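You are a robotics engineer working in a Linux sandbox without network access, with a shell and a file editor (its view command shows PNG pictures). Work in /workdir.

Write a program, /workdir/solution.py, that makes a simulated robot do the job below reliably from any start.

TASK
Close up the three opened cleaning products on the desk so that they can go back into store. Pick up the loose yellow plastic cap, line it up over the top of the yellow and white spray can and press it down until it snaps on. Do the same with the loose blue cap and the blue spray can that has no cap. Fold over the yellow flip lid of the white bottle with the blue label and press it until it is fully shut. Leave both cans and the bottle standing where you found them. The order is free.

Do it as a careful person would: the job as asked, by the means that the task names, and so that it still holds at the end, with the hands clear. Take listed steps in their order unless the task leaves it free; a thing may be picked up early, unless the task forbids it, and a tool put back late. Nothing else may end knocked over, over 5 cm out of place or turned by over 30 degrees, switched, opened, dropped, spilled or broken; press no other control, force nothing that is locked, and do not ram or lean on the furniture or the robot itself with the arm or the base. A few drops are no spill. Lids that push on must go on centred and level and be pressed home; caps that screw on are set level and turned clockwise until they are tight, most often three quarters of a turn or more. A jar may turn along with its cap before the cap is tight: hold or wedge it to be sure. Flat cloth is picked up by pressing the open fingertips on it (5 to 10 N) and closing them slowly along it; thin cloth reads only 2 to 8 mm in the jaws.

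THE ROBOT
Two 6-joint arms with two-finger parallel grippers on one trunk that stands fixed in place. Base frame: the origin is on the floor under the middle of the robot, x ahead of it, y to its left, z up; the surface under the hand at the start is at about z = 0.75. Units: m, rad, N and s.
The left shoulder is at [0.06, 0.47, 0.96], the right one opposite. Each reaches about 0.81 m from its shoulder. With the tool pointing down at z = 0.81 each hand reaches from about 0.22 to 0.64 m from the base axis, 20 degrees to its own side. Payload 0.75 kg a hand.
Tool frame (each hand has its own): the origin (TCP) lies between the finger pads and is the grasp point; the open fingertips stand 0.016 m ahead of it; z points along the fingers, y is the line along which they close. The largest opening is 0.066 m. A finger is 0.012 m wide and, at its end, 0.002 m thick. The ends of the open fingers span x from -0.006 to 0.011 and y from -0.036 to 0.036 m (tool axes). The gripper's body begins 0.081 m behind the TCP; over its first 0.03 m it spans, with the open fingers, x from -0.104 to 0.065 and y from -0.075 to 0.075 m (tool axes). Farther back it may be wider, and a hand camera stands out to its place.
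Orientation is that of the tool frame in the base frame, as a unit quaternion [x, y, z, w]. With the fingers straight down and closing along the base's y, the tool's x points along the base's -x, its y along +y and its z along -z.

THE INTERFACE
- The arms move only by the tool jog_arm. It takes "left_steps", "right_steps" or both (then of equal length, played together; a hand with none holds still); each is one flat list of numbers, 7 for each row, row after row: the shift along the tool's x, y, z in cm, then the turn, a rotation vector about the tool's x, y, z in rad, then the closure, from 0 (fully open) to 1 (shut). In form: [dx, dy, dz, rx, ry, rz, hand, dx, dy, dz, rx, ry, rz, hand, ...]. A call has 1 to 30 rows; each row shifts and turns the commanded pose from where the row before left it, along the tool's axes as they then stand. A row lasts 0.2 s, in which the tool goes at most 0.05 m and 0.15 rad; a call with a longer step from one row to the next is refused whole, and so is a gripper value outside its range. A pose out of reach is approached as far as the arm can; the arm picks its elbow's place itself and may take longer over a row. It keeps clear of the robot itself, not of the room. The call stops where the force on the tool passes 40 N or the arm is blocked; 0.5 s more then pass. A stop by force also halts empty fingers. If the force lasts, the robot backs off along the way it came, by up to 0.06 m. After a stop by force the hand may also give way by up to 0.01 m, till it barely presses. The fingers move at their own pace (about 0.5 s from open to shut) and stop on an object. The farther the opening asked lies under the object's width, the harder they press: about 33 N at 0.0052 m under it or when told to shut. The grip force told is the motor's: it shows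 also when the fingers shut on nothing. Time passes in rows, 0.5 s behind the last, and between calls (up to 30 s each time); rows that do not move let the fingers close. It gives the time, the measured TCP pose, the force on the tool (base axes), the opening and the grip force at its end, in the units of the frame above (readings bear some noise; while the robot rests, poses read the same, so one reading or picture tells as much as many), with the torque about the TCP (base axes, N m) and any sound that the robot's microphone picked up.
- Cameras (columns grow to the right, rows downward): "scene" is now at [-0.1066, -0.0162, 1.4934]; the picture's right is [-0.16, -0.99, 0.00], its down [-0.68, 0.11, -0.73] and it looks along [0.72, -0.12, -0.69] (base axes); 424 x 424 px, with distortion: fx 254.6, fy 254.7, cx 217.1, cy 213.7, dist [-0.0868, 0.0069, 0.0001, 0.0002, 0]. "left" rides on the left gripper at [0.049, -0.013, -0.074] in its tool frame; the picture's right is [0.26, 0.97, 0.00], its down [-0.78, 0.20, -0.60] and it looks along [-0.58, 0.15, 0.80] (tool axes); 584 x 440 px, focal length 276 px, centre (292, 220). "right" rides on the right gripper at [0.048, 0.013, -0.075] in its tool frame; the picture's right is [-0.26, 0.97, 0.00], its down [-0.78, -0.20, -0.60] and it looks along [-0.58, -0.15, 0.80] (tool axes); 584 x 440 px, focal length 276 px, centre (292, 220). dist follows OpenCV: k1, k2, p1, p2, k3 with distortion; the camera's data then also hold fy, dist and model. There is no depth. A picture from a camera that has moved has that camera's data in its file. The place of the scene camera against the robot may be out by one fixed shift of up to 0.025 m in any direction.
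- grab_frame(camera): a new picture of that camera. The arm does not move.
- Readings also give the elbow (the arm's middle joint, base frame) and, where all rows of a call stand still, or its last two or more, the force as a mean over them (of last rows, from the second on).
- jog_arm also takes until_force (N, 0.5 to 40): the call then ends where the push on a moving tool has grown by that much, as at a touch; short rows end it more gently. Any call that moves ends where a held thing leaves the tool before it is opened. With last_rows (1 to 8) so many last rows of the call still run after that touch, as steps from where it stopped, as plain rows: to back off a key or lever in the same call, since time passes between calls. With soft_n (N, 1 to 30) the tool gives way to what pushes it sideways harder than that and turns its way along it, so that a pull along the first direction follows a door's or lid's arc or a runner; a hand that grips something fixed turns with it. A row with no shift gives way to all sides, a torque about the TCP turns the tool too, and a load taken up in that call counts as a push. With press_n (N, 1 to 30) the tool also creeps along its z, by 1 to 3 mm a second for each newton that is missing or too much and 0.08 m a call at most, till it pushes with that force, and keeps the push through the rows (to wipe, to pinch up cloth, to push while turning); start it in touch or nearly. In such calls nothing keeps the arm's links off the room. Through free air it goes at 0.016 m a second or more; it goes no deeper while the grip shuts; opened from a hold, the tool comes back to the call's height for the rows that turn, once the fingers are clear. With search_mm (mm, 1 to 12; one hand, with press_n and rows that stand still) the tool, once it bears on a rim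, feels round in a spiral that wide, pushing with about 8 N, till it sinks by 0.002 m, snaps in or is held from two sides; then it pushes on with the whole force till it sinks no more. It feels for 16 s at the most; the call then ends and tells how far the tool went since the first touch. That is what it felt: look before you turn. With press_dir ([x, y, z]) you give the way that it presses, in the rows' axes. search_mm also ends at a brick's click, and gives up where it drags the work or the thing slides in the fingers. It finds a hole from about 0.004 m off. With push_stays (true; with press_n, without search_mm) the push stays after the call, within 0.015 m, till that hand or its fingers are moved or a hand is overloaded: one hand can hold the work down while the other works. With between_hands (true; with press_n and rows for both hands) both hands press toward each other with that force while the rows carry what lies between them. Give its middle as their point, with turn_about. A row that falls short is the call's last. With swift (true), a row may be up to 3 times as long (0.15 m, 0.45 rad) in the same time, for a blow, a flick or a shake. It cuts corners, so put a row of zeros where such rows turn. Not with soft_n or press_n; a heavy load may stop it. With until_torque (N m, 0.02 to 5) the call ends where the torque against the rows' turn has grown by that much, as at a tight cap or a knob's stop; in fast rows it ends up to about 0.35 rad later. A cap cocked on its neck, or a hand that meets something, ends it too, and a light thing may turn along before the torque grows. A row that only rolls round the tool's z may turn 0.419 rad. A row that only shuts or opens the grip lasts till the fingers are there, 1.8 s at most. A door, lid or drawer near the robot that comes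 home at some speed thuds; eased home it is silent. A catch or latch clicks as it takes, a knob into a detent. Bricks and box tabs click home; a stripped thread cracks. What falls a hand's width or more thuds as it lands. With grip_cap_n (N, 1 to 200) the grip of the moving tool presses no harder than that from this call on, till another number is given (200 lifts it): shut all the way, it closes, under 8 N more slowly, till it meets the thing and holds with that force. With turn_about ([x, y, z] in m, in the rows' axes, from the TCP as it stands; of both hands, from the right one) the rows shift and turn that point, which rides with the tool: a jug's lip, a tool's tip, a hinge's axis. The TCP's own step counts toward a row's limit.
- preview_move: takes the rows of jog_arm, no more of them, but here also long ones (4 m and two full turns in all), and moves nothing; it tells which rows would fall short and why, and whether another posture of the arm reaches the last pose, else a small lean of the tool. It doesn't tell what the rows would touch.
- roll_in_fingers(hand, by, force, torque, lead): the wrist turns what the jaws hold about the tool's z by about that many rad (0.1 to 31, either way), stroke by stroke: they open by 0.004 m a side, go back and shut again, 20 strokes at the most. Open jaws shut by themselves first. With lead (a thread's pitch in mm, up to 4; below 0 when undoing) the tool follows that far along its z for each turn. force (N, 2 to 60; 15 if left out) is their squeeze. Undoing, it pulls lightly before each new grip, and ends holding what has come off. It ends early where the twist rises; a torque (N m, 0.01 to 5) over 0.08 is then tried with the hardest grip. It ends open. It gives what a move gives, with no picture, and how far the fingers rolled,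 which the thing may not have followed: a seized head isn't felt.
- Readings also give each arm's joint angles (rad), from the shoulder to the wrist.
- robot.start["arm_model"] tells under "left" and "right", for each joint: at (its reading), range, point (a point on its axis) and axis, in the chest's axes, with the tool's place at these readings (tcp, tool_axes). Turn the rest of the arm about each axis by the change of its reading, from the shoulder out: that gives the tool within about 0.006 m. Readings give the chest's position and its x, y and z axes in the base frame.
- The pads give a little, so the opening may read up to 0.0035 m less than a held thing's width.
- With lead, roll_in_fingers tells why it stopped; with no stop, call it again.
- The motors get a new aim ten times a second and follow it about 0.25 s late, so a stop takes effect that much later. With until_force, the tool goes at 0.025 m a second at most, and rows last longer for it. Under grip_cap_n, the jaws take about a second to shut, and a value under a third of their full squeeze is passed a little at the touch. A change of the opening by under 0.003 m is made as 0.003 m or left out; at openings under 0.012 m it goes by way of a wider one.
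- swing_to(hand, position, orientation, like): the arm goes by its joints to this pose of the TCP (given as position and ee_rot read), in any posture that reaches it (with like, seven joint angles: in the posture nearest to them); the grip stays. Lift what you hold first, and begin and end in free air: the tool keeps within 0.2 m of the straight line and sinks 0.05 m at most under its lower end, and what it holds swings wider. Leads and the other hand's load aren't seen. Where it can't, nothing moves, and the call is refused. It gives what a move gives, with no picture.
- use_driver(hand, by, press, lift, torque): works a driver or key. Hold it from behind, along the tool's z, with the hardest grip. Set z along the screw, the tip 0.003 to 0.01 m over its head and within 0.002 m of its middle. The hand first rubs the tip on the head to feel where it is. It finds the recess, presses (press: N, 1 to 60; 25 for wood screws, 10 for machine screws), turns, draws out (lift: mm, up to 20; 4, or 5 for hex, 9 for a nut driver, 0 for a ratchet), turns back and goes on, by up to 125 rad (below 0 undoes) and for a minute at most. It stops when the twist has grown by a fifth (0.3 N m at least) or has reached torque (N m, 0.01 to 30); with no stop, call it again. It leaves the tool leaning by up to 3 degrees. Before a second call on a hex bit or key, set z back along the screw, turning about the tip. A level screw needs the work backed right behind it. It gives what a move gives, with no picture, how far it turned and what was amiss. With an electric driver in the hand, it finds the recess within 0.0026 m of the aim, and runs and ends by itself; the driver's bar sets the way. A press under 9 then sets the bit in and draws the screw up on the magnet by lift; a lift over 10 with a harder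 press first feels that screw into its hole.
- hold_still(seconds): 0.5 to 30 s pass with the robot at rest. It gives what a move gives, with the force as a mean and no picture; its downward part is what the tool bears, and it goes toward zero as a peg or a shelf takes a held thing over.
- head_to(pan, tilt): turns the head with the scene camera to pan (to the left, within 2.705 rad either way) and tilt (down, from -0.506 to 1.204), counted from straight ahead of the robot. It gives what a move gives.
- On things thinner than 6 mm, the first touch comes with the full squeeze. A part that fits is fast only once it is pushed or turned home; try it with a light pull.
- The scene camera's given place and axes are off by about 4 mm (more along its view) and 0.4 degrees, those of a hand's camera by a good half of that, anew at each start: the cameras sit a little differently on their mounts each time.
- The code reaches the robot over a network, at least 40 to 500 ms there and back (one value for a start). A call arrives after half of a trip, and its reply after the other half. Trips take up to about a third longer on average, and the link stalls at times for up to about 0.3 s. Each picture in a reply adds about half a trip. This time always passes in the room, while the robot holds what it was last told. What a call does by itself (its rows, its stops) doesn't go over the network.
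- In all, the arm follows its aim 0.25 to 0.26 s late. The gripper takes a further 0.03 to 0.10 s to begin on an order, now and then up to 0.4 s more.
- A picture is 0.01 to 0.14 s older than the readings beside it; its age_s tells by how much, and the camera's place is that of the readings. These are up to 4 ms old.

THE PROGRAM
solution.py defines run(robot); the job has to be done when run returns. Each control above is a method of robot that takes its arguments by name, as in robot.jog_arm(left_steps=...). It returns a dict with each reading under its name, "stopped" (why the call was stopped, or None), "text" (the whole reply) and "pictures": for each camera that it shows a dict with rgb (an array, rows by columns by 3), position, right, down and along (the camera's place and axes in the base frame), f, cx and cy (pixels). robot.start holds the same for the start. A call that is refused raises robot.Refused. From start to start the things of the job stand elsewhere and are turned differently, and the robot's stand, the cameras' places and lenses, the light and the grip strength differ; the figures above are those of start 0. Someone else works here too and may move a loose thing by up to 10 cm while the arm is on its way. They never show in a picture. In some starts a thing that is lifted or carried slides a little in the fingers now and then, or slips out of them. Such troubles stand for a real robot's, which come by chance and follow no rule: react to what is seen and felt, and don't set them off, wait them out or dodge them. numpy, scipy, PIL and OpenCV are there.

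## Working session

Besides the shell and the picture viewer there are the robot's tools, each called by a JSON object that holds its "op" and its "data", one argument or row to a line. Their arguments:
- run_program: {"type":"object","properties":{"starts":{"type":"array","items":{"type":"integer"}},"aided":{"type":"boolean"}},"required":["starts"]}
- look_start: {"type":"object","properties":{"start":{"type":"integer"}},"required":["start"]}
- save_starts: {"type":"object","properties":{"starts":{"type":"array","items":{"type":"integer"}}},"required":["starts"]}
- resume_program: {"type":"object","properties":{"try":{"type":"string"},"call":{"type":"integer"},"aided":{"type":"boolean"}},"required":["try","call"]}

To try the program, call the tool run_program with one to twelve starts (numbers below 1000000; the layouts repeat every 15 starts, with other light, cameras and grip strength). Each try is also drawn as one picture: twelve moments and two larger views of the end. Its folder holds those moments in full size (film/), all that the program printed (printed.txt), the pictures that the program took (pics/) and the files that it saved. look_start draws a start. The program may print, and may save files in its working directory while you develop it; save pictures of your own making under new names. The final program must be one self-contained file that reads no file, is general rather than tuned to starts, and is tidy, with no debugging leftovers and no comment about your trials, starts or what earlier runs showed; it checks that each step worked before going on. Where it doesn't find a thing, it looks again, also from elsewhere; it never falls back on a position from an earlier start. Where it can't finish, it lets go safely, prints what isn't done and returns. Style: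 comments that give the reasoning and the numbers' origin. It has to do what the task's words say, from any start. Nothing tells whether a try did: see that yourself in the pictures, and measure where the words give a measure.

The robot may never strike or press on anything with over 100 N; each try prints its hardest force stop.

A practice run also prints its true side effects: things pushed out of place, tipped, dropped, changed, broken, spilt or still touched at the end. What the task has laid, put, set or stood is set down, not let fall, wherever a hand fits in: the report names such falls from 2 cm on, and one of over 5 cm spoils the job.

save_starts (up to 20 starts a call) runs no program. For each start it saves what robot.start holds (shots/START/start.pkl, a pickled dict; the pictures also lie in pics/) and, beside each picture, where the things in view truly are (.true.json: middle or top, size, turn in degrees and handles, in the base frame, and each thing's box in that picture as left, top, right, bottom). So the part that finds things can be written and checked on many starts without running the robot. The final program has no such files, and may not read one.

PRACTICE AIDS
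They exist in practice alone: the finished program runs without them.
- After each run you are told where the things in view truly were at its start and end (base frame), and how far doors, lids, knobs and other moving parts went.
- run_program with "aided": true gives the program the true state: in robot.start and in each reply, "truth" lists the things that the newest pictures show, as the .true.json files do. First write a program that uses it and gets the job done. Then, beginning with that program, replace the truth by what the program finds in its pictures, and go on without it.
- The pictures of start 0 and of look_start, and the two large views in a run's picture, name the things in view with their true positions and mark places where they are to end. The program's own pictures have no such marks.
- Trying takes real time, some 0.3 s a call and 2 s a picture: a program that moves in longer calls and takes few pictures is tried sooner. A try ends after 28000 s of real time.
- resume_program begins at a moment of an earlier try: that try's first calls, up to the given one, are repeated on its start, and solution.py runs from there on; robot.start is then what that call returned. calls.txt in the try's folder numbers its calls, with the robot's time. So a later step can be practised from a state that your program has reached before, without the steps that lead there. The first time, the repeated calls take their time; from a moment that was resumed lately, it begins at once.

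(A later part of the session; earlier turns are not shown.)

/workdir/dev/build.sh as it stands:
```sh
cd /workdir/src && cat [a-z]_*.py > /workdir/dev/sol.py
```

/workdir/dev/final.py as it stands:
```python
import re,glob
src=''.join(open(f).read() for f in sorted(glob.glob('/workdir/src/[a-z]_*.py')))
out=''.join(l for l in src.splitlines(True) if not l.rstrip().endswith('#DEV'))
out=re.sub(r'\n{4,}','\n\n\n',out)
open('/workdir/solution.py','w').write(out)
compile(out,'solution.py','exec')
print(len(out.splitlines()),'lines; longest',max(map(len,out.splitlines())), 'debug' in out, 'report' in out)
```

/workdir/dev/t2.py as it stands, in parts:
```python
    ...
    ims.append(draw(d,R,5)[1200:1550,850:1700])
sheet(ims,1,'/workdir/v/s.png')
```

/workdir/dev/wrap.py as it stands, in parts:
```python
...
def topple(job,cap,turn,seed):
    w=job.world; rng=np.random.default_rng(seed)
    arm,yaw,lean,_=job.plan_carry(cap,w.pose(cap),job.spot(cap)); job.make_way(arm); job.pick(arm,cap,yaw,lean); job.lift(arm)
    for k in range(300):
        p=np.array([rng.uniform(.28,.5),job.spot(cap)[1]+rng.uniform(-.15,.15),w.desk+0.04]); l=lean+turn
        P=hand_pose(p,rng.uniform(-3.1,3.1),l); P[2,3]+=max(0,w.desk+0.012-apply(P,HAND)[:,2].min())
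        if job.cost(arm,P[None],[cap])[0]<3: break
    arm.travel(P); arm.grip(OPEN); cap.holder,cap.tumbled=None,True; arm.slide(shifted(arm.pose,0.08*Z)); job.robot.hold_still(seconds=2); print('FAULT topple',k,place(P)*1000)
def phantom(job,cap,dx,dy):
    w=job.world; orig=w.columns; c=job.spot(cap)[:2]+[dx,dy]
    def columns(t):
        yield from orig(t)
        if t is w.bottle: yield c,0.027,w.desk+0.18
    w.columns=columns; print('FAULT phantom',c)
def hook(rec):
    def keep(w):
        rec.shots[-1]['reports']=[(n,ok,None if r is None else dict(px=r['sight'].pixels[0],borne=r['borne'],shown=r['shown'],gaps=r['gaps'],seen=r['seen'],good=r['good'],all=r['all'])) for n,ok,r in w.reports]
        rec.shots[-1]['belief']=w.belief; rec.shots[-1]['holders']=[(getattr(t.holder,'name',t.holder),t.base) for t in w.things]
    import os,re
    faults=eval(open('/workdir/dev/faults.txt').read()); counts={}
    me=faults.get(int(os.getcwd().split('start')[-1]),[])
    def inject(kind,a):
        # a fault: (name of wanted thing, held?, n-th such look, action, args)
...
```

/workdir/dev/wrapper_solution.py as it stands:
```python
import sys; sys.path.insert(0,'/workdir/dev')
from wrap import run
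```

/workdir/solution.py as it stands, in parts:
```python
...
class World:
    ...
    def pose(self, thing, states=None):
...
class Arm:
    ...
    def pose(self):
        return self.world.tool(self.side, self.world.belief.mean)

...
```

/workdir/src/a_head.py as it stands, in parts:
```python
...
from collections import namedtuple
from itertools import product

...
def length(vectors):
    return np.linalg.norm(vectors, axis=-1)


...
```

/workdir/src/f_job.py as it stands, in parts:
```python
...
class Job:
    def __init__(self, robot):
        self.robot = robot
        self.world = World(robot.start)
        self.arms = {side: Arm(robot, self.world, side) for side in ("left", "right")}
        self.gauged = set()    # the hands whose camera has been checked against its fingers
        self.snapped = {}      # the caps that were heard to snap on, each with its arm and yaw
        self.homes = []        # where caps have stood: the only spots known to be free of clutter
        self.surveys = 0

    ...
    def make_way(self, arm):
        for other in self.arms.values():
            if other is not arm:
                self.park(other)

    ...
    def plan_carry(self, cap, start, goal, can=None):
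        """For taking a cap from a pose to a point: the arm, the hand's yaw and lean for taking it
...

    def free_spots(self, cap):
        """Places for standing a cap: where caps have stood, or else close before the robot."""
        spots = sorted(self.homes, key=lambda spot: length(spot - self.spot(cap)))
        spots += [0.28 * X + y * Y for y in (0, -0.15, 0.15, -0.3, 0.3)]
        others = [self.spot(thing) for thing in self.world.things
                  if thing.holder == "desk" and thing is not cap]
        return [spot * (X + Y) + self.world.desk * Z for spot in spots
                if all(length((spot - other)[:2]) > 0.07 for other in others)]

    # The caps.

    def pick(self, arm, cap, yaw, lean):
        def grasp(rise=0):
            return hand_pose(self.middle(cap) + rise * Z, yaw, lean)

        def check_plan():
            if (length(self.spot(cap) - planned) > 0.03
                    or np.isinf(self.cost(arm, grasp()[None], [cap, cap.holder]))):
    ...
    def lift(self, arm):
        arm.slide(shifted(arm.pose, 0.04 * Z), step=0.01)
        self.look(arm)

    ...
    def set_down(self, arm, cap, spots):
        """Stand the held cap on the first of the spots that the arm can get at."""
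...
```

{"op": "run_program", "data": {
  "starts": [503265,705946,58067,916503,490699,102995,309426,223627,732023,923274,485830,749651]
}}

```text
start 503265: the program ran to its end; ended at 215 s after 120 calls; force stops 0; side effects: none; picture: runs/023_start503265/film.png
truly, at the start (base frame, m): furniture polish can middle [0.49, -0.238, 0.847], turned 135.0 degrees; air freshener can middle [0.395, -0.373, 0.847], turned 170.0 degrees; cream cleaner flip lid middle [0.42, 0.08, 0.974], turned to 110.0 degrees (shut 0.0, open 150.0); cream cleaner middle [0.39, 0.08, 0.853], turned -90.0 degrees; lid middle [0.27, -0.06, 0.776], turned -90.0 degrees; lid middle [0.27, -0.28, 0.776], turned -90.0 degrees
truly, at the end (base frame, m): furniture polish can middle [0.49, -0.238, 0.847], turned 135.0 degrees; air freshener can middle [0.395, -0.373, 0.847], turned 170.0 degrees; cream cleaner flip lid middle [0.39, 0.08, 0.96], turned to -0.0 degrees (shut 0.0, open 150.0); lid middle [0.395, -0.373, 0.94], turned 136.0 degrees; squeegee middle [0.29, 0.62, 0.762], turned -90.0 degrees; lid middle [0.49, -0.238, 0.94], turned 150.0 degrees; paper ball middle [0.48, 0.561, 0.766], turned -90.0 degrees
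truly, parts that move: cream cleaner flip lid turns from 0 (shut) to 150 (open) degrees: 110 at the start, -0 to 110 on the way, -0 at the end; spray trigger turns from 0 (shut) to 19 (open) degrees: -0 at the start, -0 to -0 on the way, -0 at the end; spray nozzle turns from 0 (shut) to 90 (open) degrees: 0 at the start, 0 to 0 on the way, 0 at the end

start 705946: the program ran to its end; ended at 209 s after 121 calls; force stops 0; side effects: none; picture: runs/023_start705946/film.png
truly, at the start (base frame, m): furniture polish can middle [0.487, -0.068, 0.847], turned -141.0 degrees; air freshener can middle [0.341, -0.255, 0.847], turned -99.0 degrees; cream cleaner flip lid middle [0.37, 0.13, 0.974], turned to 110.0 degrees (shut 0.0, open 150.0); cream cleaner middle [0.34, 0.13, 0.853], turned -90.0 degrees; lid middle [0.22, -0.01, 0.776], turned -90.0 degrees; lid middle [0.22, -0.23, 0.776], turned -90.0 degrees
truly, at the end (base frame, m): furniture polish can middle [0.487, -0.07, 0.847], turned -142.0 degrees; air freshener can middle [0.343, -0.256, 0.847], turned -98.0 degrees; cream cleaner flip lid middle [0.34, 0.13, 0.96], turned to -0.0 degrees (shut 0.0, open 150.0); lid middle [0.343, -0.256, 0.94], turned 122.0 degrees; squeegee middle [0.24, 0.67, 0.762], turned -90.0 degrees; paper ball middle [0.43, 0.611, 0.766], turned -90.0 degrees; paper cup middle [0.5, 0.73, 0.806], turned -90.0 degrees
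truly, parts that move: cream cleaner flip lid turns from 0 (shut) to 150 (open) degrees: 110 at the start, -0 to 110 on the way, -0 at the end; spray trigger turns from 0 (shut) to 19 (open) degrees: -0 at the start, -0 to -0 on the way, -0 at the end

start 58067: the program ran to its end; ended at 207 s after 136 calls; force stops 0; side effects: none; picture: runs/023_start58067/film.png
truly, at the start (base frame, m): furniture polish can middle [0.383, -0.079, 0.847], turned 62.0 degrees; air freshener can middle [0.525, -0.219, 0.847], turned 84.0 degrees; cream cleaner flip lid middle [0.42, 0.13, 0.974], turned to 110.0 degrees (shut 0.0, open 150.0); cream cleaner middle [0.39, 0.13, 0.853], turned -90.0 degrees; lid middle [0.27, -0.23, 0.776], turned -90.0 degrees; lid middle [0.27, -0.01, 0.776], turned -90.0 degrees
truly, at the end (base frame, m): furniture polish can middle [0.384, -0.08, 0.847], turned 62.0 degrees; air freshener can middle [0.526, -0.22, 0.847], turned 84.0 degrees; cream cleaner flip lid middle [0.39, 0.13, 0.96], turned to -0.0 degrees (shut 0.0, open 150.0); squeegee middle [0.29, 0.67, 0.762], turned -90.0 degrees; paper ball middle [0.48, 0.611, 0.766], turned -90.0 degrees; lid middle [0.526, -0.22, 0.94], turned 151.0 degrees
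truly, parts that move: cream cleaner flip lid turns from 0 (shut) to 150 (open) degrees: 110 at the start, -0 to 110 on the way, -0 at the end; spray nozzle turns from 0 (shut) to 90 (open) degrees: 0 at the start, 0 to 0 on the way, 0 at the end

start 916503: the program ran to its end; ended at 222 s after 136 calls; force stops 0; side effects: none; picture: runs/023_start916503/film.png
truly, at the start (base frame, m): furniture polish can middle [0.53, -0.075, 0.847], turned 58.0 degrees; air freshener can middle [0.493, -0.24, 0.847], turned -102.0 degrees; cream cleaner flip lid middle [0.42, 0.13, 0.974], turned to 110.0 degrees (shut 0.0, open 150.0); cream cleaner middle [0.39, 0.13, 0.853], turned -90.0 degrees; lid middle [0.27, -0.23, 0.776], turned -90.0 degrees; lid middle [0.27, -0.01, 0.776], turned -90.0 degrees
truly, at the end (base frame, m): furniture polish can middle [0.53, -0.075, 0.847], turned 58.0 degrees; air freshener can middle [0.494, -0.24, 0.847], turned -101.0 degrees; cream cleaner flip lid middle [0.39, 0.13, 0.96], turned to -0.0 degrees (shut 0.0, open 150.0); squeegee middle [0.29, 0.67, 0.762], turned -90.0 degrees; lid middle [0.494, -0.24, 0.94], turned 135.0 degrees; paper ball middle [0.48, 0.611, 0.766], turned -90.0 degrees
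truly, parts that move: cream cleaner flip lid turns from 0 (shut) to 150 (open) degrees: 110 at the start, -0 to 110 on the way, -0 at the end; spray trigger turns from 0 (shut) to 19 (open) degrees: -0 at the start, -0 to -0 on the way, -0 at the end

start 490699: the program ran to its end; ended at 210 s after 134 calls; force stops 0; side effects: none; picture: runs/023_start490699/film.png
truly, at the start (base frame, m): furniture polish can middle [0.454, 0.141, 0.847], turned -109.0 degrees; air freshener can middle [0.503, -0.067, 0.847], turned -113.0 degrees; cream cleaner flip lid middle [0.421, 0.23, 0.974], turned to 110.0 degrees (shut 0.0, open 150.0); cream cleaner middle [0.39, 0.23, 0.853], turned -90.0 degrees; lid middle [0.27, -0.13, 0.776], turned -90.0 degrees; lid middle [0.27, 0.09, 0.776], turned -90.0 degrees
truly, at the end (base frame, m): furniture polish can middle [0.456, 0.14, 0.847], turned -108.0 degrees; air freshener can middle [0.503, -0.067, 0.847], turned -113.0 degrees; cream cleaner flip lid middle [0.39, 0.23, 0.96], turned to -0.0 degrees (shut 0.0, open 150.0); cream cleaner middle [0.39, 0.23, 0.853], turned -90.0 degrees; squeegee middle [0.29, 0.77, 0.762], turned -90.0 degrees
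truly, parts that move: cream cleaner flip lid turns from 0 (shut) to 150 (open) degrees: 110 at the start, -0 to 110 on the way, -0 at the end; spray trigger turns from 0 (shut) to 19 (open) degrees: -0 at the start, -0 to -0 on the way, -0 at the end; spray nozzle turns from 0 (shut) to 90 (open) degrees: 0 at the start, 0 to 0 on the way, 0 at the end

start 102995: the program ran to its end; ended at 194 s after 107 calls; force stops 0; side effects: none; picture: runs/023_start102995/film.png
truly, at the start (base frame, m): furniture polish can middle [0.54, -0.283, 0.847], turned 163.0 degrees; air freshener can middle [0.349, -0.355, 0.847], turned 30.0 degrees; cream cleaner flip lid middle [0.471, 0.13, 0.974], turned to 110.0 degrees (shut 0.0, open 150.0); cream cleaner middle [0.44, 0.13, 0.853], turned -90.0 degrees; lid middle [0.32, -0.01, 0.776], turned -90.0 degrees; lid middle [0.32, -0.23, 0.776], turned -90.0 degrees; spray head middle [0.765, -0.598, 0.884], turned -71.0 degrees
truly, at the end (base frame, m): furniture polish can middle [0.54, -0.283, 0.847], turned 163.0 degrees; air freshener can middle [0.349, -0.355, 0.847], turned 30.0 degrees; cream cleaner flip lid middle [0.44, 0.13, 0.96], turned to -0.0 degrees (shut 0.0, open 150.0); lid middle [0.349, -0.355, 0.94], turned -35.0 degrees; lid middle [0.54, -0.283, 0.94], turned -168.0 degrees; squeegee middle [0.34, 0.67, 0.762], turned -90.0 degrees
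truly, parts that move: cream cleaner flip lid turns from 0 (shut) to 150 (open) degrees: 110 at the start, -0 to 110 on the way, -0 at the end; spray trigger turns from 0 (shut) to 19 (open) degrees: -0 at the start, -0 to -0 on the way, -0 at the end

start 309426: the program ran to its end; ended at 197 s after 136 calls; force stops 0; side effects: none; picture: runs/023_start309426/film.png
truly, at the start (base frame, m): furniture polish can middle [0.334, -0.173, 0.847], turned -115.0 degrees; air freshener can middle [0.422, -0.365, 0.847], turned -44.0 degrees; cream cleaner flip lid middle [0.42, 0.08, 0.974], turned to 110.0 degrees (shut 0.0, open 150.0); lid middle [0.27, -0.28, 0.776], turned -90.0 degrees; paper ball middle [0.48, 0.561, 0.766], turned -90.0 degrees; lid middle [0.27, -0.06, 0.776], turned -90.0 degrees; squeegee middle [0.29, 0.62, 0.762], turned -90.0 degrees; paper cup middle [0.55, 0.68, 0.806], turned -90.0 degrees; cream cleaner middle [0.39, 0.08, 0.853], turned -90.0 degrees
truly, at the end (base frame, m): furniture polish can middle [0.334, -0.173, 0.847], turned -115.0 degrees; air freshener can middle [0.422, -0.365, 0.847], turned -44.0 degrees; cream cleaner flip lid middle [0.39, 0.08, 0.96], turned to -0.0 degrees (shut 0.0, open 150.0); lid middle [0.422, -0.365, 0.94], turned 159.0 degrees; squeegee middle [0.29, 0.62, 0.762], turned -90.0 degrees; spray head middle [0.648, -0.536, 0.884], turned -71.0 degrees; lid middle [0.334, -0.173, 0.94], turned 150.0 degrees; spray nozzle middle [0.665, -0.587, 0.995], turned to 0.0 degrees (shut 0.0, open 90.0); spray trigger middle [0.658, -0.565, 0.96], turned to -0.0 degrees (shut 0.0, open 19.0); paper ball middle [0.48, 0.561, 0.766], turned -90.0 degrees
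truly, parts that move: cream cleaner flip lid turns from 0 (shut) to 150 (open) degrees: 110 at the start, -0 to 110 on the way, -0 at the end; spray trigger turns from 0 (shut) to 19 (open) degrees: -0 at the start, -0 to -0 on the way, -0 at the end; spray nozzle turns from 0 (shut) to 90 (open) degrees: 0 at the start, 0 to 0 on the way, 0 at the end

start 223627: the program ran to its end; ended at 197 s after 114 calls; force stops 0; side effects: none; picture: runs/023_start223627/film.png
truly, at the start (base frame, m): furniture polish can middle [0.39, 0.336, 0.847], turned -167.0 degrees; air freshener can middle [0.45, 0.21, 0.847], turned -15.0 degrees; cream cleaner flip lid middle [0.239, 0.426, 0.974], turned to 110.0 degrees (shut 0.0, open 150.0); cream cleaner middle [0.217, 0.404, 0.853], turned -45.0 degrees
truly, at the end (base frame, m): furniture polish can middle [0.39, 0.336, 0.847], turned -167.0 degrees; air freshener can middle [0.451, 0.21, 0.847], turned -15.0 degrees; cream cleaner flip lid middle [0.217, 0.404, 0.96], turned to -0.0 degrees (shut 0.0, open 150.0); lid middle [0.39, 0.336, 0.94], turned 101.0 degrees; cream cleaner middle [0.217, 0.404, 0.853], turned -45.0 degrees; lid middle [0.451, 0.21, 0.94], turned -67.0 degrees
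truly, parts that move: cream cleaner flip lid turns from 0 (shut) to 150 (open) degrees: 110 at the start, -0 to 110 on the way, -0 at the end; spray trigger turns from 0 (shut) to 19 (open) degrees: -0 at the start, -0 to -0 on the way, -0 at the end

start 732023: the program ran to its end; ended at 228 s after 134 calls; force stops 0; side effects: none; picture: runs/023_start732023/film.png
truly, at the start (base frame, m): furniture polish can middle [0.367, -0.203, 0.847], turned -3.0 degrees; air freshener can middle [0.553, -0.455, 0.847], turned -114.0 degrees; cream cleaner flip lid middle [0.42, 0.08, 0.974], turned to 110.0 degrees (shut 0.0, open 150.0); paper ball middle [0.48, 0.561, 0.766], turned -90.0 degrees; lid middle [0.27, -0.28, 0.776], turned -90.0 degrees; squeegee middle [0.29, 0.62, 0.762], turned -90.0 degrees; paper cup middle [0.55, 0.68, 0.806], turned -90.0 degrees; spray head middle [0.716, -0.626, 0.884], turned -71.0 degrees
truly, at the end (base frame, m): furniture polish can middle [0.367, -0.203, 0.847], turned -3.0 degrees; air freshener can middle [0.553, -0.456, 0.847], turned -114.0 degrees; cream cleaner flip lid middle [0.39, 0.08, 0.96], turned to -0.0 degrees (shut 0.0, open 150.0); lid middle [0.553, -0.456, 0.94], turned 104.0 degrees; lid middle [0.367, -0.203, 0.94], turned 159.0 degrees; squeegee middle [0.29, 0.62, 0.762], turned -90.0 degrees; paper ball middle [0.48, 0.561, 0.766], turned -90.0 degrees
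truly, parts that move: cream cleaner flip lid turns from 0 (shut) to 150 (open) degrees: 110 at the start, -0 to 110 on the way, -0 at the end; spray trigger turns from 0 (shut) to 19 (open) degrees: -0 at the start, -0 to -0 on the way, -0 at the end

start 923274: the program ran to its end; ended at 203 s after 129 calls; force stops 0; side effects: none; picture: runs/023_start923274/film.png
truly, at the start (base frame, m): furniture polish can middle [0.454, 0.091, 0.847], turned 142.0 degrees; air freshener can middle [0.33, -0.17, 0.847], turned -170.0 degrees; cream cleaner flip lid middle [0.37, 0.13, 0.974], turned to 110.0 degrees (shut 0.0, open 150.0); cream cleaner middle [0.34, 0.13, 0.853], turned -90.0 degrees; lid middle [0.22, -0.23, 0.776], turned -90.0 degrees; lid middle [0.22, -0.01, 0.776], turned -90.0 degrees; spray head middle [0.666, -0.39, 0.884], turned -71.0 degrees
truly, at the end (base frame, m): furniture polish can middle [0.455, 0.091, 0.847], turned 142.0 degrees; air freshener can middle [0.33, -0.172, 0.847], turned -170.0 degrees; cream cleaner flip lid middle [0.34, 0.13, 0.96], turned to -0.0 degrees (shut 0.0, open 150.0); lid middle [0.33, -0.172, 0.94], turned 125.0 degrees; squeegee middle [0.24, 0.67, 0.762], turned -90.0 degrees; paper ball middle [0.43, 0.611, 0.766], turned -90.0 degrees; spray nozzle middle [0.683, -0.441, 0.995], turned to 0.0 degrees (shut 0.0, open 90.0); spray head middle [0.666, -0.39, 0.884], turned -71.0 degrees; paper cup middle [0.5, 0.73, 0.806], turned -90.0 degrees
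truly, parts that move: cream cleaner flip lid turns from 0 (shut) to 150 (open) degrees: 110 at the start, -0 to 110 on the way, -0 at the end; spray nozzle turns from 0 (shut) to 90 (open) degrees: 0 at the start, 0 to 0 on the way, 0 at the end; spray trigger turns from 0 (shut) to 19 (open) degrees: -0 at the start, -0 to -0 on the way, -0 at the end

start 485830: the program ran to its end; ended at 181 s after 121 calls; force stops 0; side effects: none; picture: runs/023_start485830/film.png
truly, at the start (base frame, m): furniture polish can middle [0.343, 0.029, 0.847], turned -95.0 degrees; air freshener can middle [0.409, -0.302, 0.847], turned 13.0 degrees; cream cleaner flip lid middle [0.421, 0.18, 0.974], turned to 110.0 degrees (shut 0.0, open 150.0); cream cleaner middle [0.39, 0.18, 0.853], turned -90.0 degrees; lid middle [0.27, 0.04, 0.776], turned -90.0 degrees; lid middle [0.27, -0.18, 0.776], turned -90.0 degrees
truly, at the end (base frame, m): furniture polish can middle [0.341, 0.028, 0.847], turned -95.0 degrees; air freshener can middle [0.409, -0.302, 0.847], turned 13.0 degrees; cream cleaner flip lid middle [0.39, 0.18, 0.96], turned to -0.0 degrees (shut 0.0, open 150.0); lid middle [0.409, -0.302, 0.94], turned 125.0 degrees; squeegee middle [0.29, 0.72, 0.762], turned -90.0 degrees; paper ball middle [0.48, 0.661, 0.766], turned -90.0 degrees
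truly, parts that move: cream cleaner flip lid turns from 0 (shut) to 150 (open) degrees: 110 at the start, -0 to 110 on the way, -0 at the end; spray trigger turns from 0 (shut) to 19 (open) degrees: -0 at the start, -0 to -0 on the way, -0 at the end; spray nozzle turns from 0 (shut) to 90 (open) degrees: 0 at the start, 0 to 0 on the way, 0 at the end

start 749651: the program ran to its end; ended at 208 s after 127 calls; force stops 0; side effects: none; picture: runs/023_start749651/film.png
truly, at the start (base frame, m): furniture polish can middle [0.532, -0.099, 0.847], turned -49.0 degrees; air freshener can middle [0.49, -0.219, 0.847], turned -32.0 degrees; cream cleaner flip lid middle [0.421, 0.08, 0.974], turned to 110.0 degrees (shut 0.0, open 150.0); cream cleaner middle [0.39, 0.08, 0.853], turned -90.0 degrees; lid middle [0.27, -0.28, 0.776], turned -90.0 degrees; lid middle [0.27, -0.06, 0.776], turned -90.0 degrees
truly, at the end (base frame, m): furniture polish can middle [0.532, -0.099, 0.847], turned -49.0 degrees; air freshener can middle [0.49, -0.219, 0.847], turned -32.0 degrees; cream cleaner flip lid middle [0.39, 0.08, 0.96], turned to -0.0 degrees (shut 0.0, open 150.0); squeegee middle [0.29, 0.62, 0.762], turned -90.0 degrees; lid middle [0.49, -0.219, 0.94], turned 132.0 degrees; paper ball middle [0.48, 0.561, 0.766], turned -90.0 degrees
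truly, parts that move: cream cleaner flip lid turns from 0 (shut) to 150 (open) degrees: 110 at the start, -0 to 110 on the way, -0 at the end; spray trigger turns from 0 (shut) to 19 (open) degrees: -0 at the start, -0 to -0 on the way, -0 at the end; spray nozzle turns from 0 (shut) to 90 (open) degrees: 0 at the start, 0 to 0 on the way, 0 at the end
```

```bash
cd /workdir/runs; ls 023_start490699 023_start490699/film; ls 023_start490699/pics | tail -8; cat 023_start*/printed.txt | head; tail -12 023_start490699/calls.txt | cut -c1-200; python -c "
from PIL import Image; print(Image.open('023_start490699/film.png').size)"
```

```text
023_start490699:
calls.txt
film
film.png
pics
printed.txt
solution.py

023_start490699/film:
00_0s.png
01_11s.png
02_32s.png
03_43s.png
04_69s.png
05_85s.png
06_103s.png
07_118s.png
08_143s.png
09_159s.png
10_189s.png
11_210s.png
119_right.json
119_right.png
122_right.json
122_right.png
133_right.json
133_right.png
156_right.json
156_right.png
123 194.1 s jog_arm
124 194.9 s jog_arm
125 195.7 s jog_arm
126 197.1 s jog_arm
127 198.6 s jog_arm
128 199.8 s jog_arm
129 203.0 s jog_arm
130 204.0 s jog_arm
131 204.1 s grab_frame
132 206.4 s hold_still
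133 207.2 s jog_arm
134 210.2 s jog_arm
(1280, 1000)
```

View /workdir/runs/023_start490699/film.png

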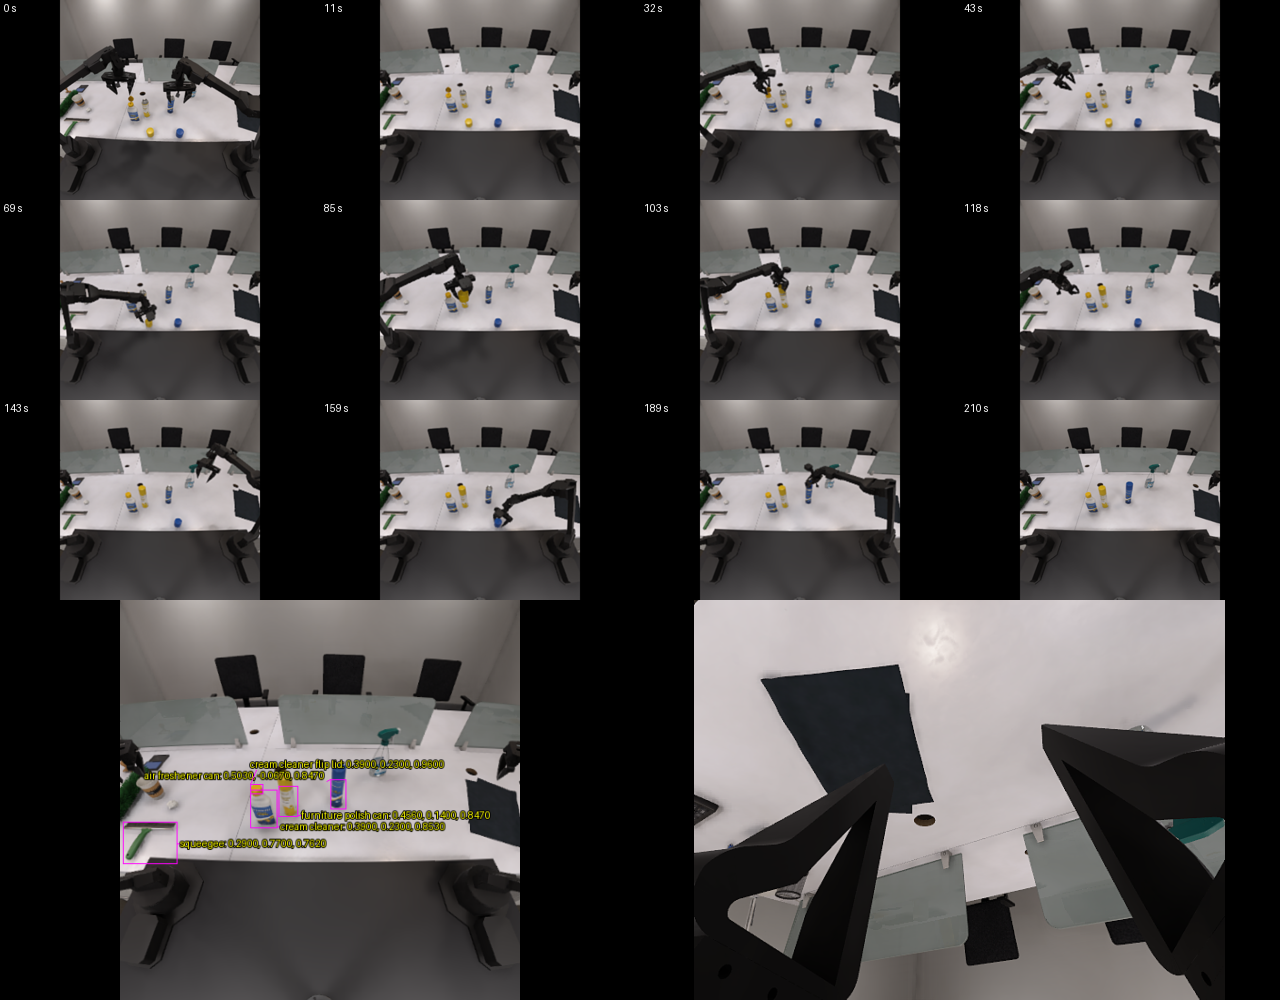

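```bash
cd /workdir; cat > dev/ends.py <<'E'
import sys,glob,cv2,numpy as np
ds=sorted([d for r in sys.argv[1:] for d in glob.glob(f'/workdir/runs/{r}_*')],key=lambda d:int(d.split('start')[-1])%15)
tiles=[]
for d in ds:
    im=cv2.imread(sorted(glob.glob(d+'/film/*.png'))[-1]); h,w=im.shape[:2]
    im=cv2.resize(im[int(.36*h):int(.66*h),int(.17*w):int(.83*w)],(528,240),interpolation=cv2.INTER_CUBIC)
    cv2.putText(im,d.split('start')[-1],(4,18),0,0.6,(0,0,255),2); tiles.append(im)
while len(tiles)%3: tiles.append(tiles[0]*0)
cv2.imwrite('/workdir/v/s.png',np.vstack([np.hstack(tiles[i:i+3]) for i in range(0,len(tiles),3)]))
E
python dev/ends.py 023
```

```text
(no output)
```

View /workdir/v/s.png

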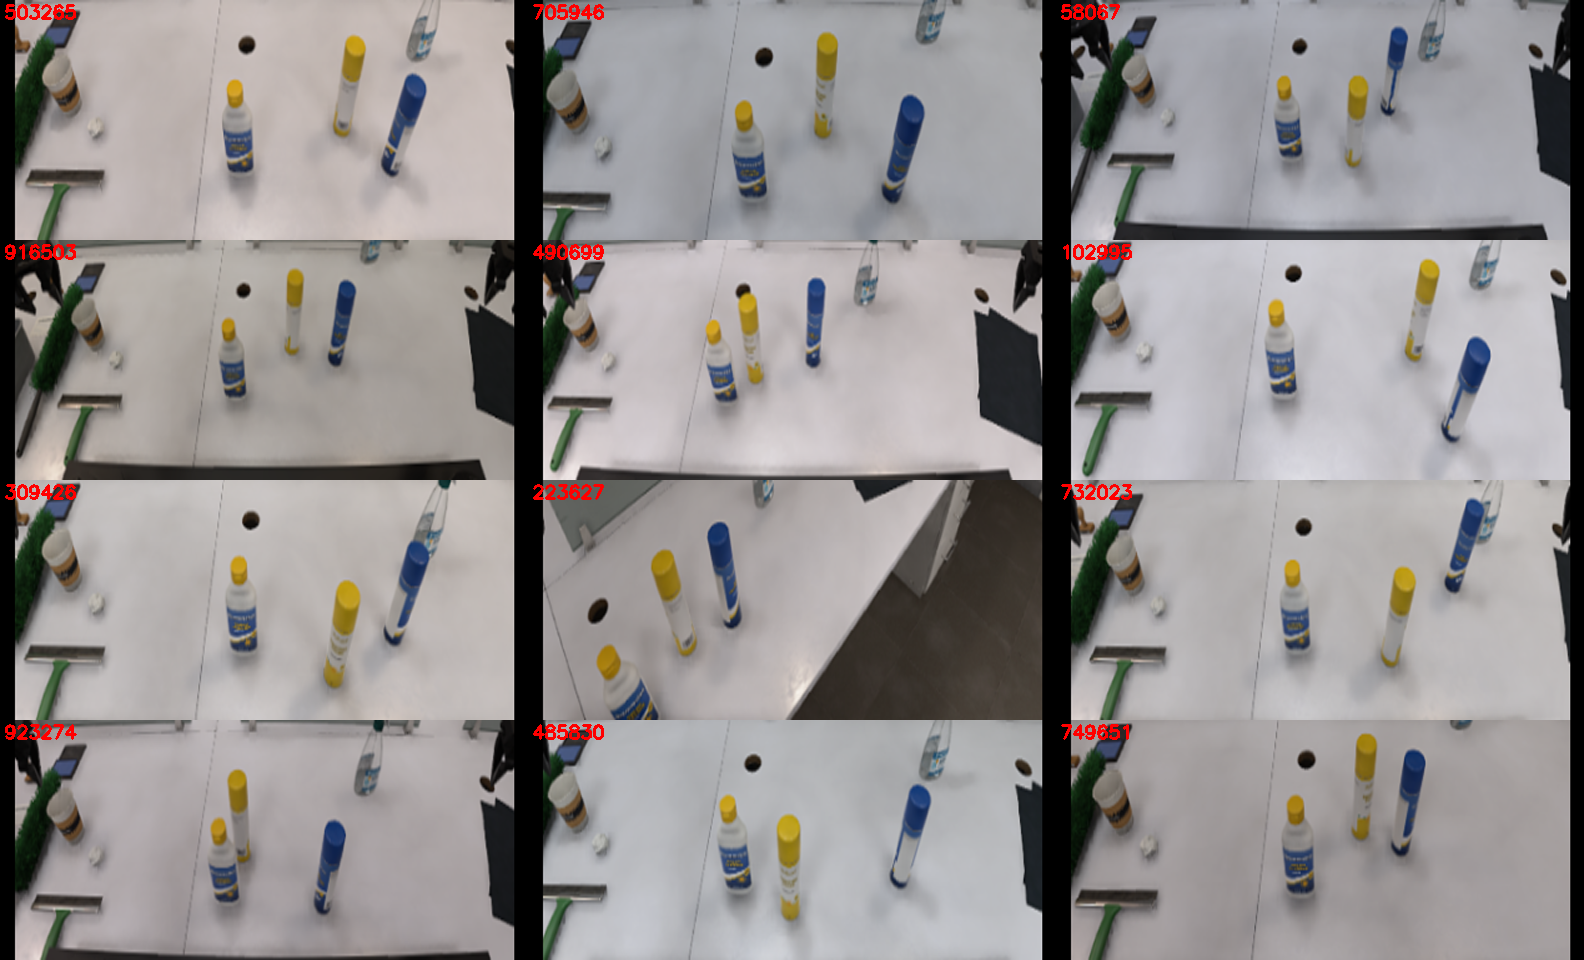

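```bash
cd /workdir/src; python - <<'E'
def edit(p,pairs):
    s=open(p).read()
    for a,b in pairs:
        assert s.count(a)==1,(p,s.count(a),a)
        s=s.replace(a,b)
    open(p,'w').write(s)
s=open('f_job.py').read()
a=s.index("    def free_spots"); b=s.index("    # The caps.")
s=s[:a]+'''    def free_spots(self, cap):
        """Places for standing a cap, nearest first: where caps have stood, or else halfway between
        things, since the desk is sure to be there.  0.07 m leave a finger room beside the cap."""
        others = [self.spot(thing) for thing in self.world.things
                  if thing.holder == "desk" and thing is not cap]
        halfway = [(a + b) / 2 for a, b in combinations(self.homes + others, 2)]
        return [spot * (X + Y) + self.world.desk * Z for spots in (self.homes, halfway)
                for spot in sorted(spots, key=lambda spot: length(spot - self.spot(cap)))
                if all(length((spot - other)[:2]) > 0.07 for other in others)]

'''+s[b:]
s=s.replace("# where caps have stood: the only spots known to be free of clutter","# where caps have stood: spots known to be free of clutter")
open('f_job.py','w').write(s)
edit('a_head.py',[("from itertools import product","from itertools import combinations, product")])
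E
cd ../dev; sh build.sh; python - <<'E'
s=open('wrap.py').read()
s=s.replace("def hook(rec):","""def aside(job,cap,k):
    w=job.world; arm,yaw,lean,_=job.plan_carry(cap,w.pose(cap),job.spot(cap)); job.make_way(arm); job.pick(arm,cap,yaw,lean); job.lift(arm)
    spots=job.free_spots(cap); print('FAULT spots',len(spots),(np.array(spots)[:,:2]*100).round().ravel()); job.set_down(arm,cap,spots[k:])
def hook(rec):""")
open('wrap.py','w').write(s)
E
cat > faults.txt <<'E'
{54:[('seat',False,1,'exec',"phantom(job,N['yellow cap'],0.085,0.0)")],
 67:[('seat',False,1,'exec',"aside(job,N['yellow cap'],1)")],
 70:[('seat',False,1,'exec',"aside(job,N['yellow cap'],2)")],
 72:[('seat',False,1,'exec',"topple(job,N['blue cap'],1.3,4)")]}
E
cp wrapper_solution.py ../solution.py
```

```text
(no output)
```

{"op": "run_program", "data": {
  "starts": [54,67,70,72],
  "aided": true
}}

```text
start 54: the program ran to its end; ended at 310 s after 158 calls; force stops 0; side effects: none; picture: runs/024_start54/film.png
truly, at the start (base frame, m): furniture polish can middle [0.454, 0.091, 0.847], turned 142.0 degrees; air freshener can middle [0.33, -0.17, 0.847], turned -170.0 degrees; cream cleaner flip lid middle [0.371, 0.13, 0.974], turned to 110.0 degrees (shut 0.0, open 150.0); cream cleaner middle [0.34, 0.13, 0.853], turned -90.0 degrees; lid middle [0.22, -0.23, 0.776], turned -90.0 degrees; lid middle [0.22, -0.01, 0.776], turned -90.0 degrees
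truly, at the end (base frame, m): furniture polish can middle [0.454, 0.09, 0.847], turned 142.0 degrees; air freshener can middle [0.33, -0.17, 0.847], turned -170.0 degrees; cream cleaner flip lid middle [0.34, 0.13, 0.96], turned to -0.0 degrees (shut 0.0, open 150.0); lid middle [0.33, -0.17, 0.94], turned 135.0 degrees; squeegee middle [0.24, 0.67, 0.762], turned -90.0 degrees; paper ball middle [0.43, 0.611, 0.766], turned -90.0 degrees; spray nozzle middle [0.683, -0.441, 0.995], turned to 0.0 degrees (shut 0.0, open 90.0); spray head middle [0.666, -0.39, 0.884], turned -71.0 degrees
truly, parts that move: cream cleaner flip lid turns from 0 (shut) to 150 (open) degrees: 110 at the start, -0 to 110 on the way, -0 at the end; spray nozzle turns from 0 (shut) to 90 (open) degrees: 0 at the start, 0 to 0 on the way, 0 at the end; spray trigger turns from 0 (shut) to 19 (open) degrees: -0 at the start, -0 to -0 on the way, -0 at the end
FAULT phantom [ 0.3 -0. ]
Trying again: the yellow cap first had to be stood up within reach
END t 310.1 calls 158 pics 29 cpu 82

start 67: the program ran to its end; ended at 251 s after 132 calls; force stops 0; side effects: none; picture: runs/024_start67/film.png
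truly, at the start (base frame, m): furniture polish can middle [0.39, 0.336, 0.847], turned -167.0 degrees; air freshener can middle [0.45, 0.21, 0.847], turned -15.0 degrees; cream cleaner flip lid middle [0.241, 0.425, 0.974], turned to 110.0 degrees (shut 0.0, open 150.0); cream cleaner middle [0.219, 0.403, 0.853], turned -45.0 degrees
truly, at the end (base frame, m): furniture polish can middle [0.39, 0.336, 0.847], turned -167.0 degrees; air freshener can middle [0.451, 0.21, 0.847], turned -15.0 degrees; cream cleaner flip lid middle [0.219, 0.403, 0.96], turned to -0.0 degrees (shut 0.0, open 150.0); lid middle [0.39, 0.336, 0.94], turned 83.0 degrees; cream cleaner middle [0.219, 0.403, 0.853], turned -45.0 degrees; lid middle [0.451, 0.21, 0.94], turned 37.0 degrees
truly, parts that move: cream cleaner flip lid turns from 0 (shut) to 150 (open) degrees: 110 at the start, -0 to 110 on the way, -0 at the end; spray trigger turns from 0 (shut) to 19 (open) degrees: -0 at the start, -0 to -0 on the way, -0 at the end
FAULT spots 12 [24. 23. 30. 23. 31. 24. 23. 31. 31. 28. 31. 14. 32. 15. 34. 22. 30. 37. 41. 27. 41. 13. 42. 14.]
END t 250.7 calls 132 pics 30 cpu 45

start 70: the program ran to its end; ended at 310 s after 161 calls; force stops 0; side effects: none; picture: runs/024_start70/film.png
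truly, at the start (base frame, m): furniture polish can middle [0.343, 0.029, 0.847], turned -95.0 degrees; air freshener can middle [0.409, -0.302, 0.847], turned 13.0 degrees; cream cleaner flip lid middle [0.42, 0.18, 0.974], turned to 110.0 degrees (shut 0.0, open 150.0); cream cleaner middle [0.39, 0.18, 0.853], turned -90.0 degrees; lid middle [0.27, -0.18, 0.776], turned -90.0 degrees; lid middle [0.27, 0.04, 0.776], turned -90.0 degrees
truly, at the end (base frame, m): furniture polish can middle [0.342, 0.029, 0.847], turned -95.0 degrees; air freshener can middle [0.409, -0.302, 0.847], turned 13.0 degrees; cream cleaner flip lid middle [0.39, 0.18, 0.96], turned to -0.0 degrees (shut 0.0, open 150.0); lid middle [0.409, -0.302, 0.94], turned 147.0 degrees; squeegee middle [0.29, 0.72, 0.762], turned -90.0 degrees; paper ball middle [0.48, 0.661, 0.766], turned -90.0 degrees
truly, parts that move: cream cleaner flip lid turns from 0 (shut) to 150 (open) degrees: 110 at the start, -0 to 110 on the way, -0 at the end; spray trigger turns from 0 (shut) to 19 (open) degrees: -0 at the start, -0 to -0 on the way, -0 at the end; spray nozzle turns from 0 (shut) to 90 (open) degrees: 0 at the start, 0 to 0 on the way, 0 at the end
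FAULT spots 11 [ 33.  11.  27.  -8.  36.  11.  27.  -8.  31.  -8.  31.  -8.  40.  -6.  34. -14.  38. -14.  34. -24.  34. -25.]
END t 309.3 calls 161 pics 29 cpu 43

start 72: the program ran to its end; ended at 446 s after 210 calls; force stops 0; side effects: none; picture: runs/024_start72/film.png
truly, at the start (base frame, m): furniture polish can middle [0.247, -0.13, 0.847], turned -29.0 degrees; air freshener can middle [0.351, -0.433, 0.847], turned 49.0 degrees; cream cleaner flip lid middle [0.371, 0.13, 0.974], turned to 110.0 degrees (shut 0.0, open 150.0); lid middle [0.22, -0.23, 0.776], turned -90.0 degrees; paper ball middle [0.43, 0.611, 0.766], turned -90.0 degrees; paper cup middle [0.5, 0.73, 0.806], turned -90.0 degrees; squeegee middle [0.24, 0.67, 0.762], turned -90.0 degrees; cream cleaner middle [0.34, 0.13, 0.853], turned -90.0 degrees
truly, at the end (base frame, m): furniture polish can middle [0.246, -0.13, 0.847], turned -29.0 degrees; air freshener can middle [0.351, -0.433, 0.847], turned 49.0 degrees; cream cleaner flip lid middle [0.34, 0.13, 0.96], turned to -0.0 degrees (shut 0.0, open 150.0); lid middle [0.351, -0.433, 0.94], turned 46.0 degrees; squeegee middle [0.24, 0.67, 0.762], turned -90.0 degrees; paper ball middle [0.43, 0.611, 0.766], turned -90.0 degrees; spray head middle [0.665, -0.596, 0.884], turned -71.0 degrees; lid middle [0.246, -0.13, 0.94], turned 143.0 degrees; spray trigger middle [0.676, -0.625, 0.96], turned to -0.0 degrees (shut 0.0, open 19.0); spray nozzle middle [0.683, -0.647, 0.995], turned to 0.0 degrees (shut 0.0, open 90.0)
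truly, parts that move: cream cleaner flip lid turns from 0 (shut) to 150 (open) degrees: 110 at the start, -0 to 110 on the way, -0 at the end; spray trigger turns from 0 (shut) to 19 (open) degrees: -0 at the start, -0 to -0 on the way, -0 at the end; spray nozzle turns from 0 (shut) to 90 (open) degrees: 0 at the start, 0 to 0 on the way, 0 at the end
FAULT topple 16 [ 474.5 -274.4  883.7]
Trying again: the blue cap first had to be stood up within reach
Trying again: the blue cap first had to be stood up within reach
END t 446.1 calls 210 pics 42 cpu 72
```

```bash
cd /workdir; echo '{}' > dev/faults.txt; python dev/final.py; cp solution.py dev/final_v3.py; grep -c "DEV\|debug" solution.py
```

```text
1483 lines; longest 100 False False
0
```

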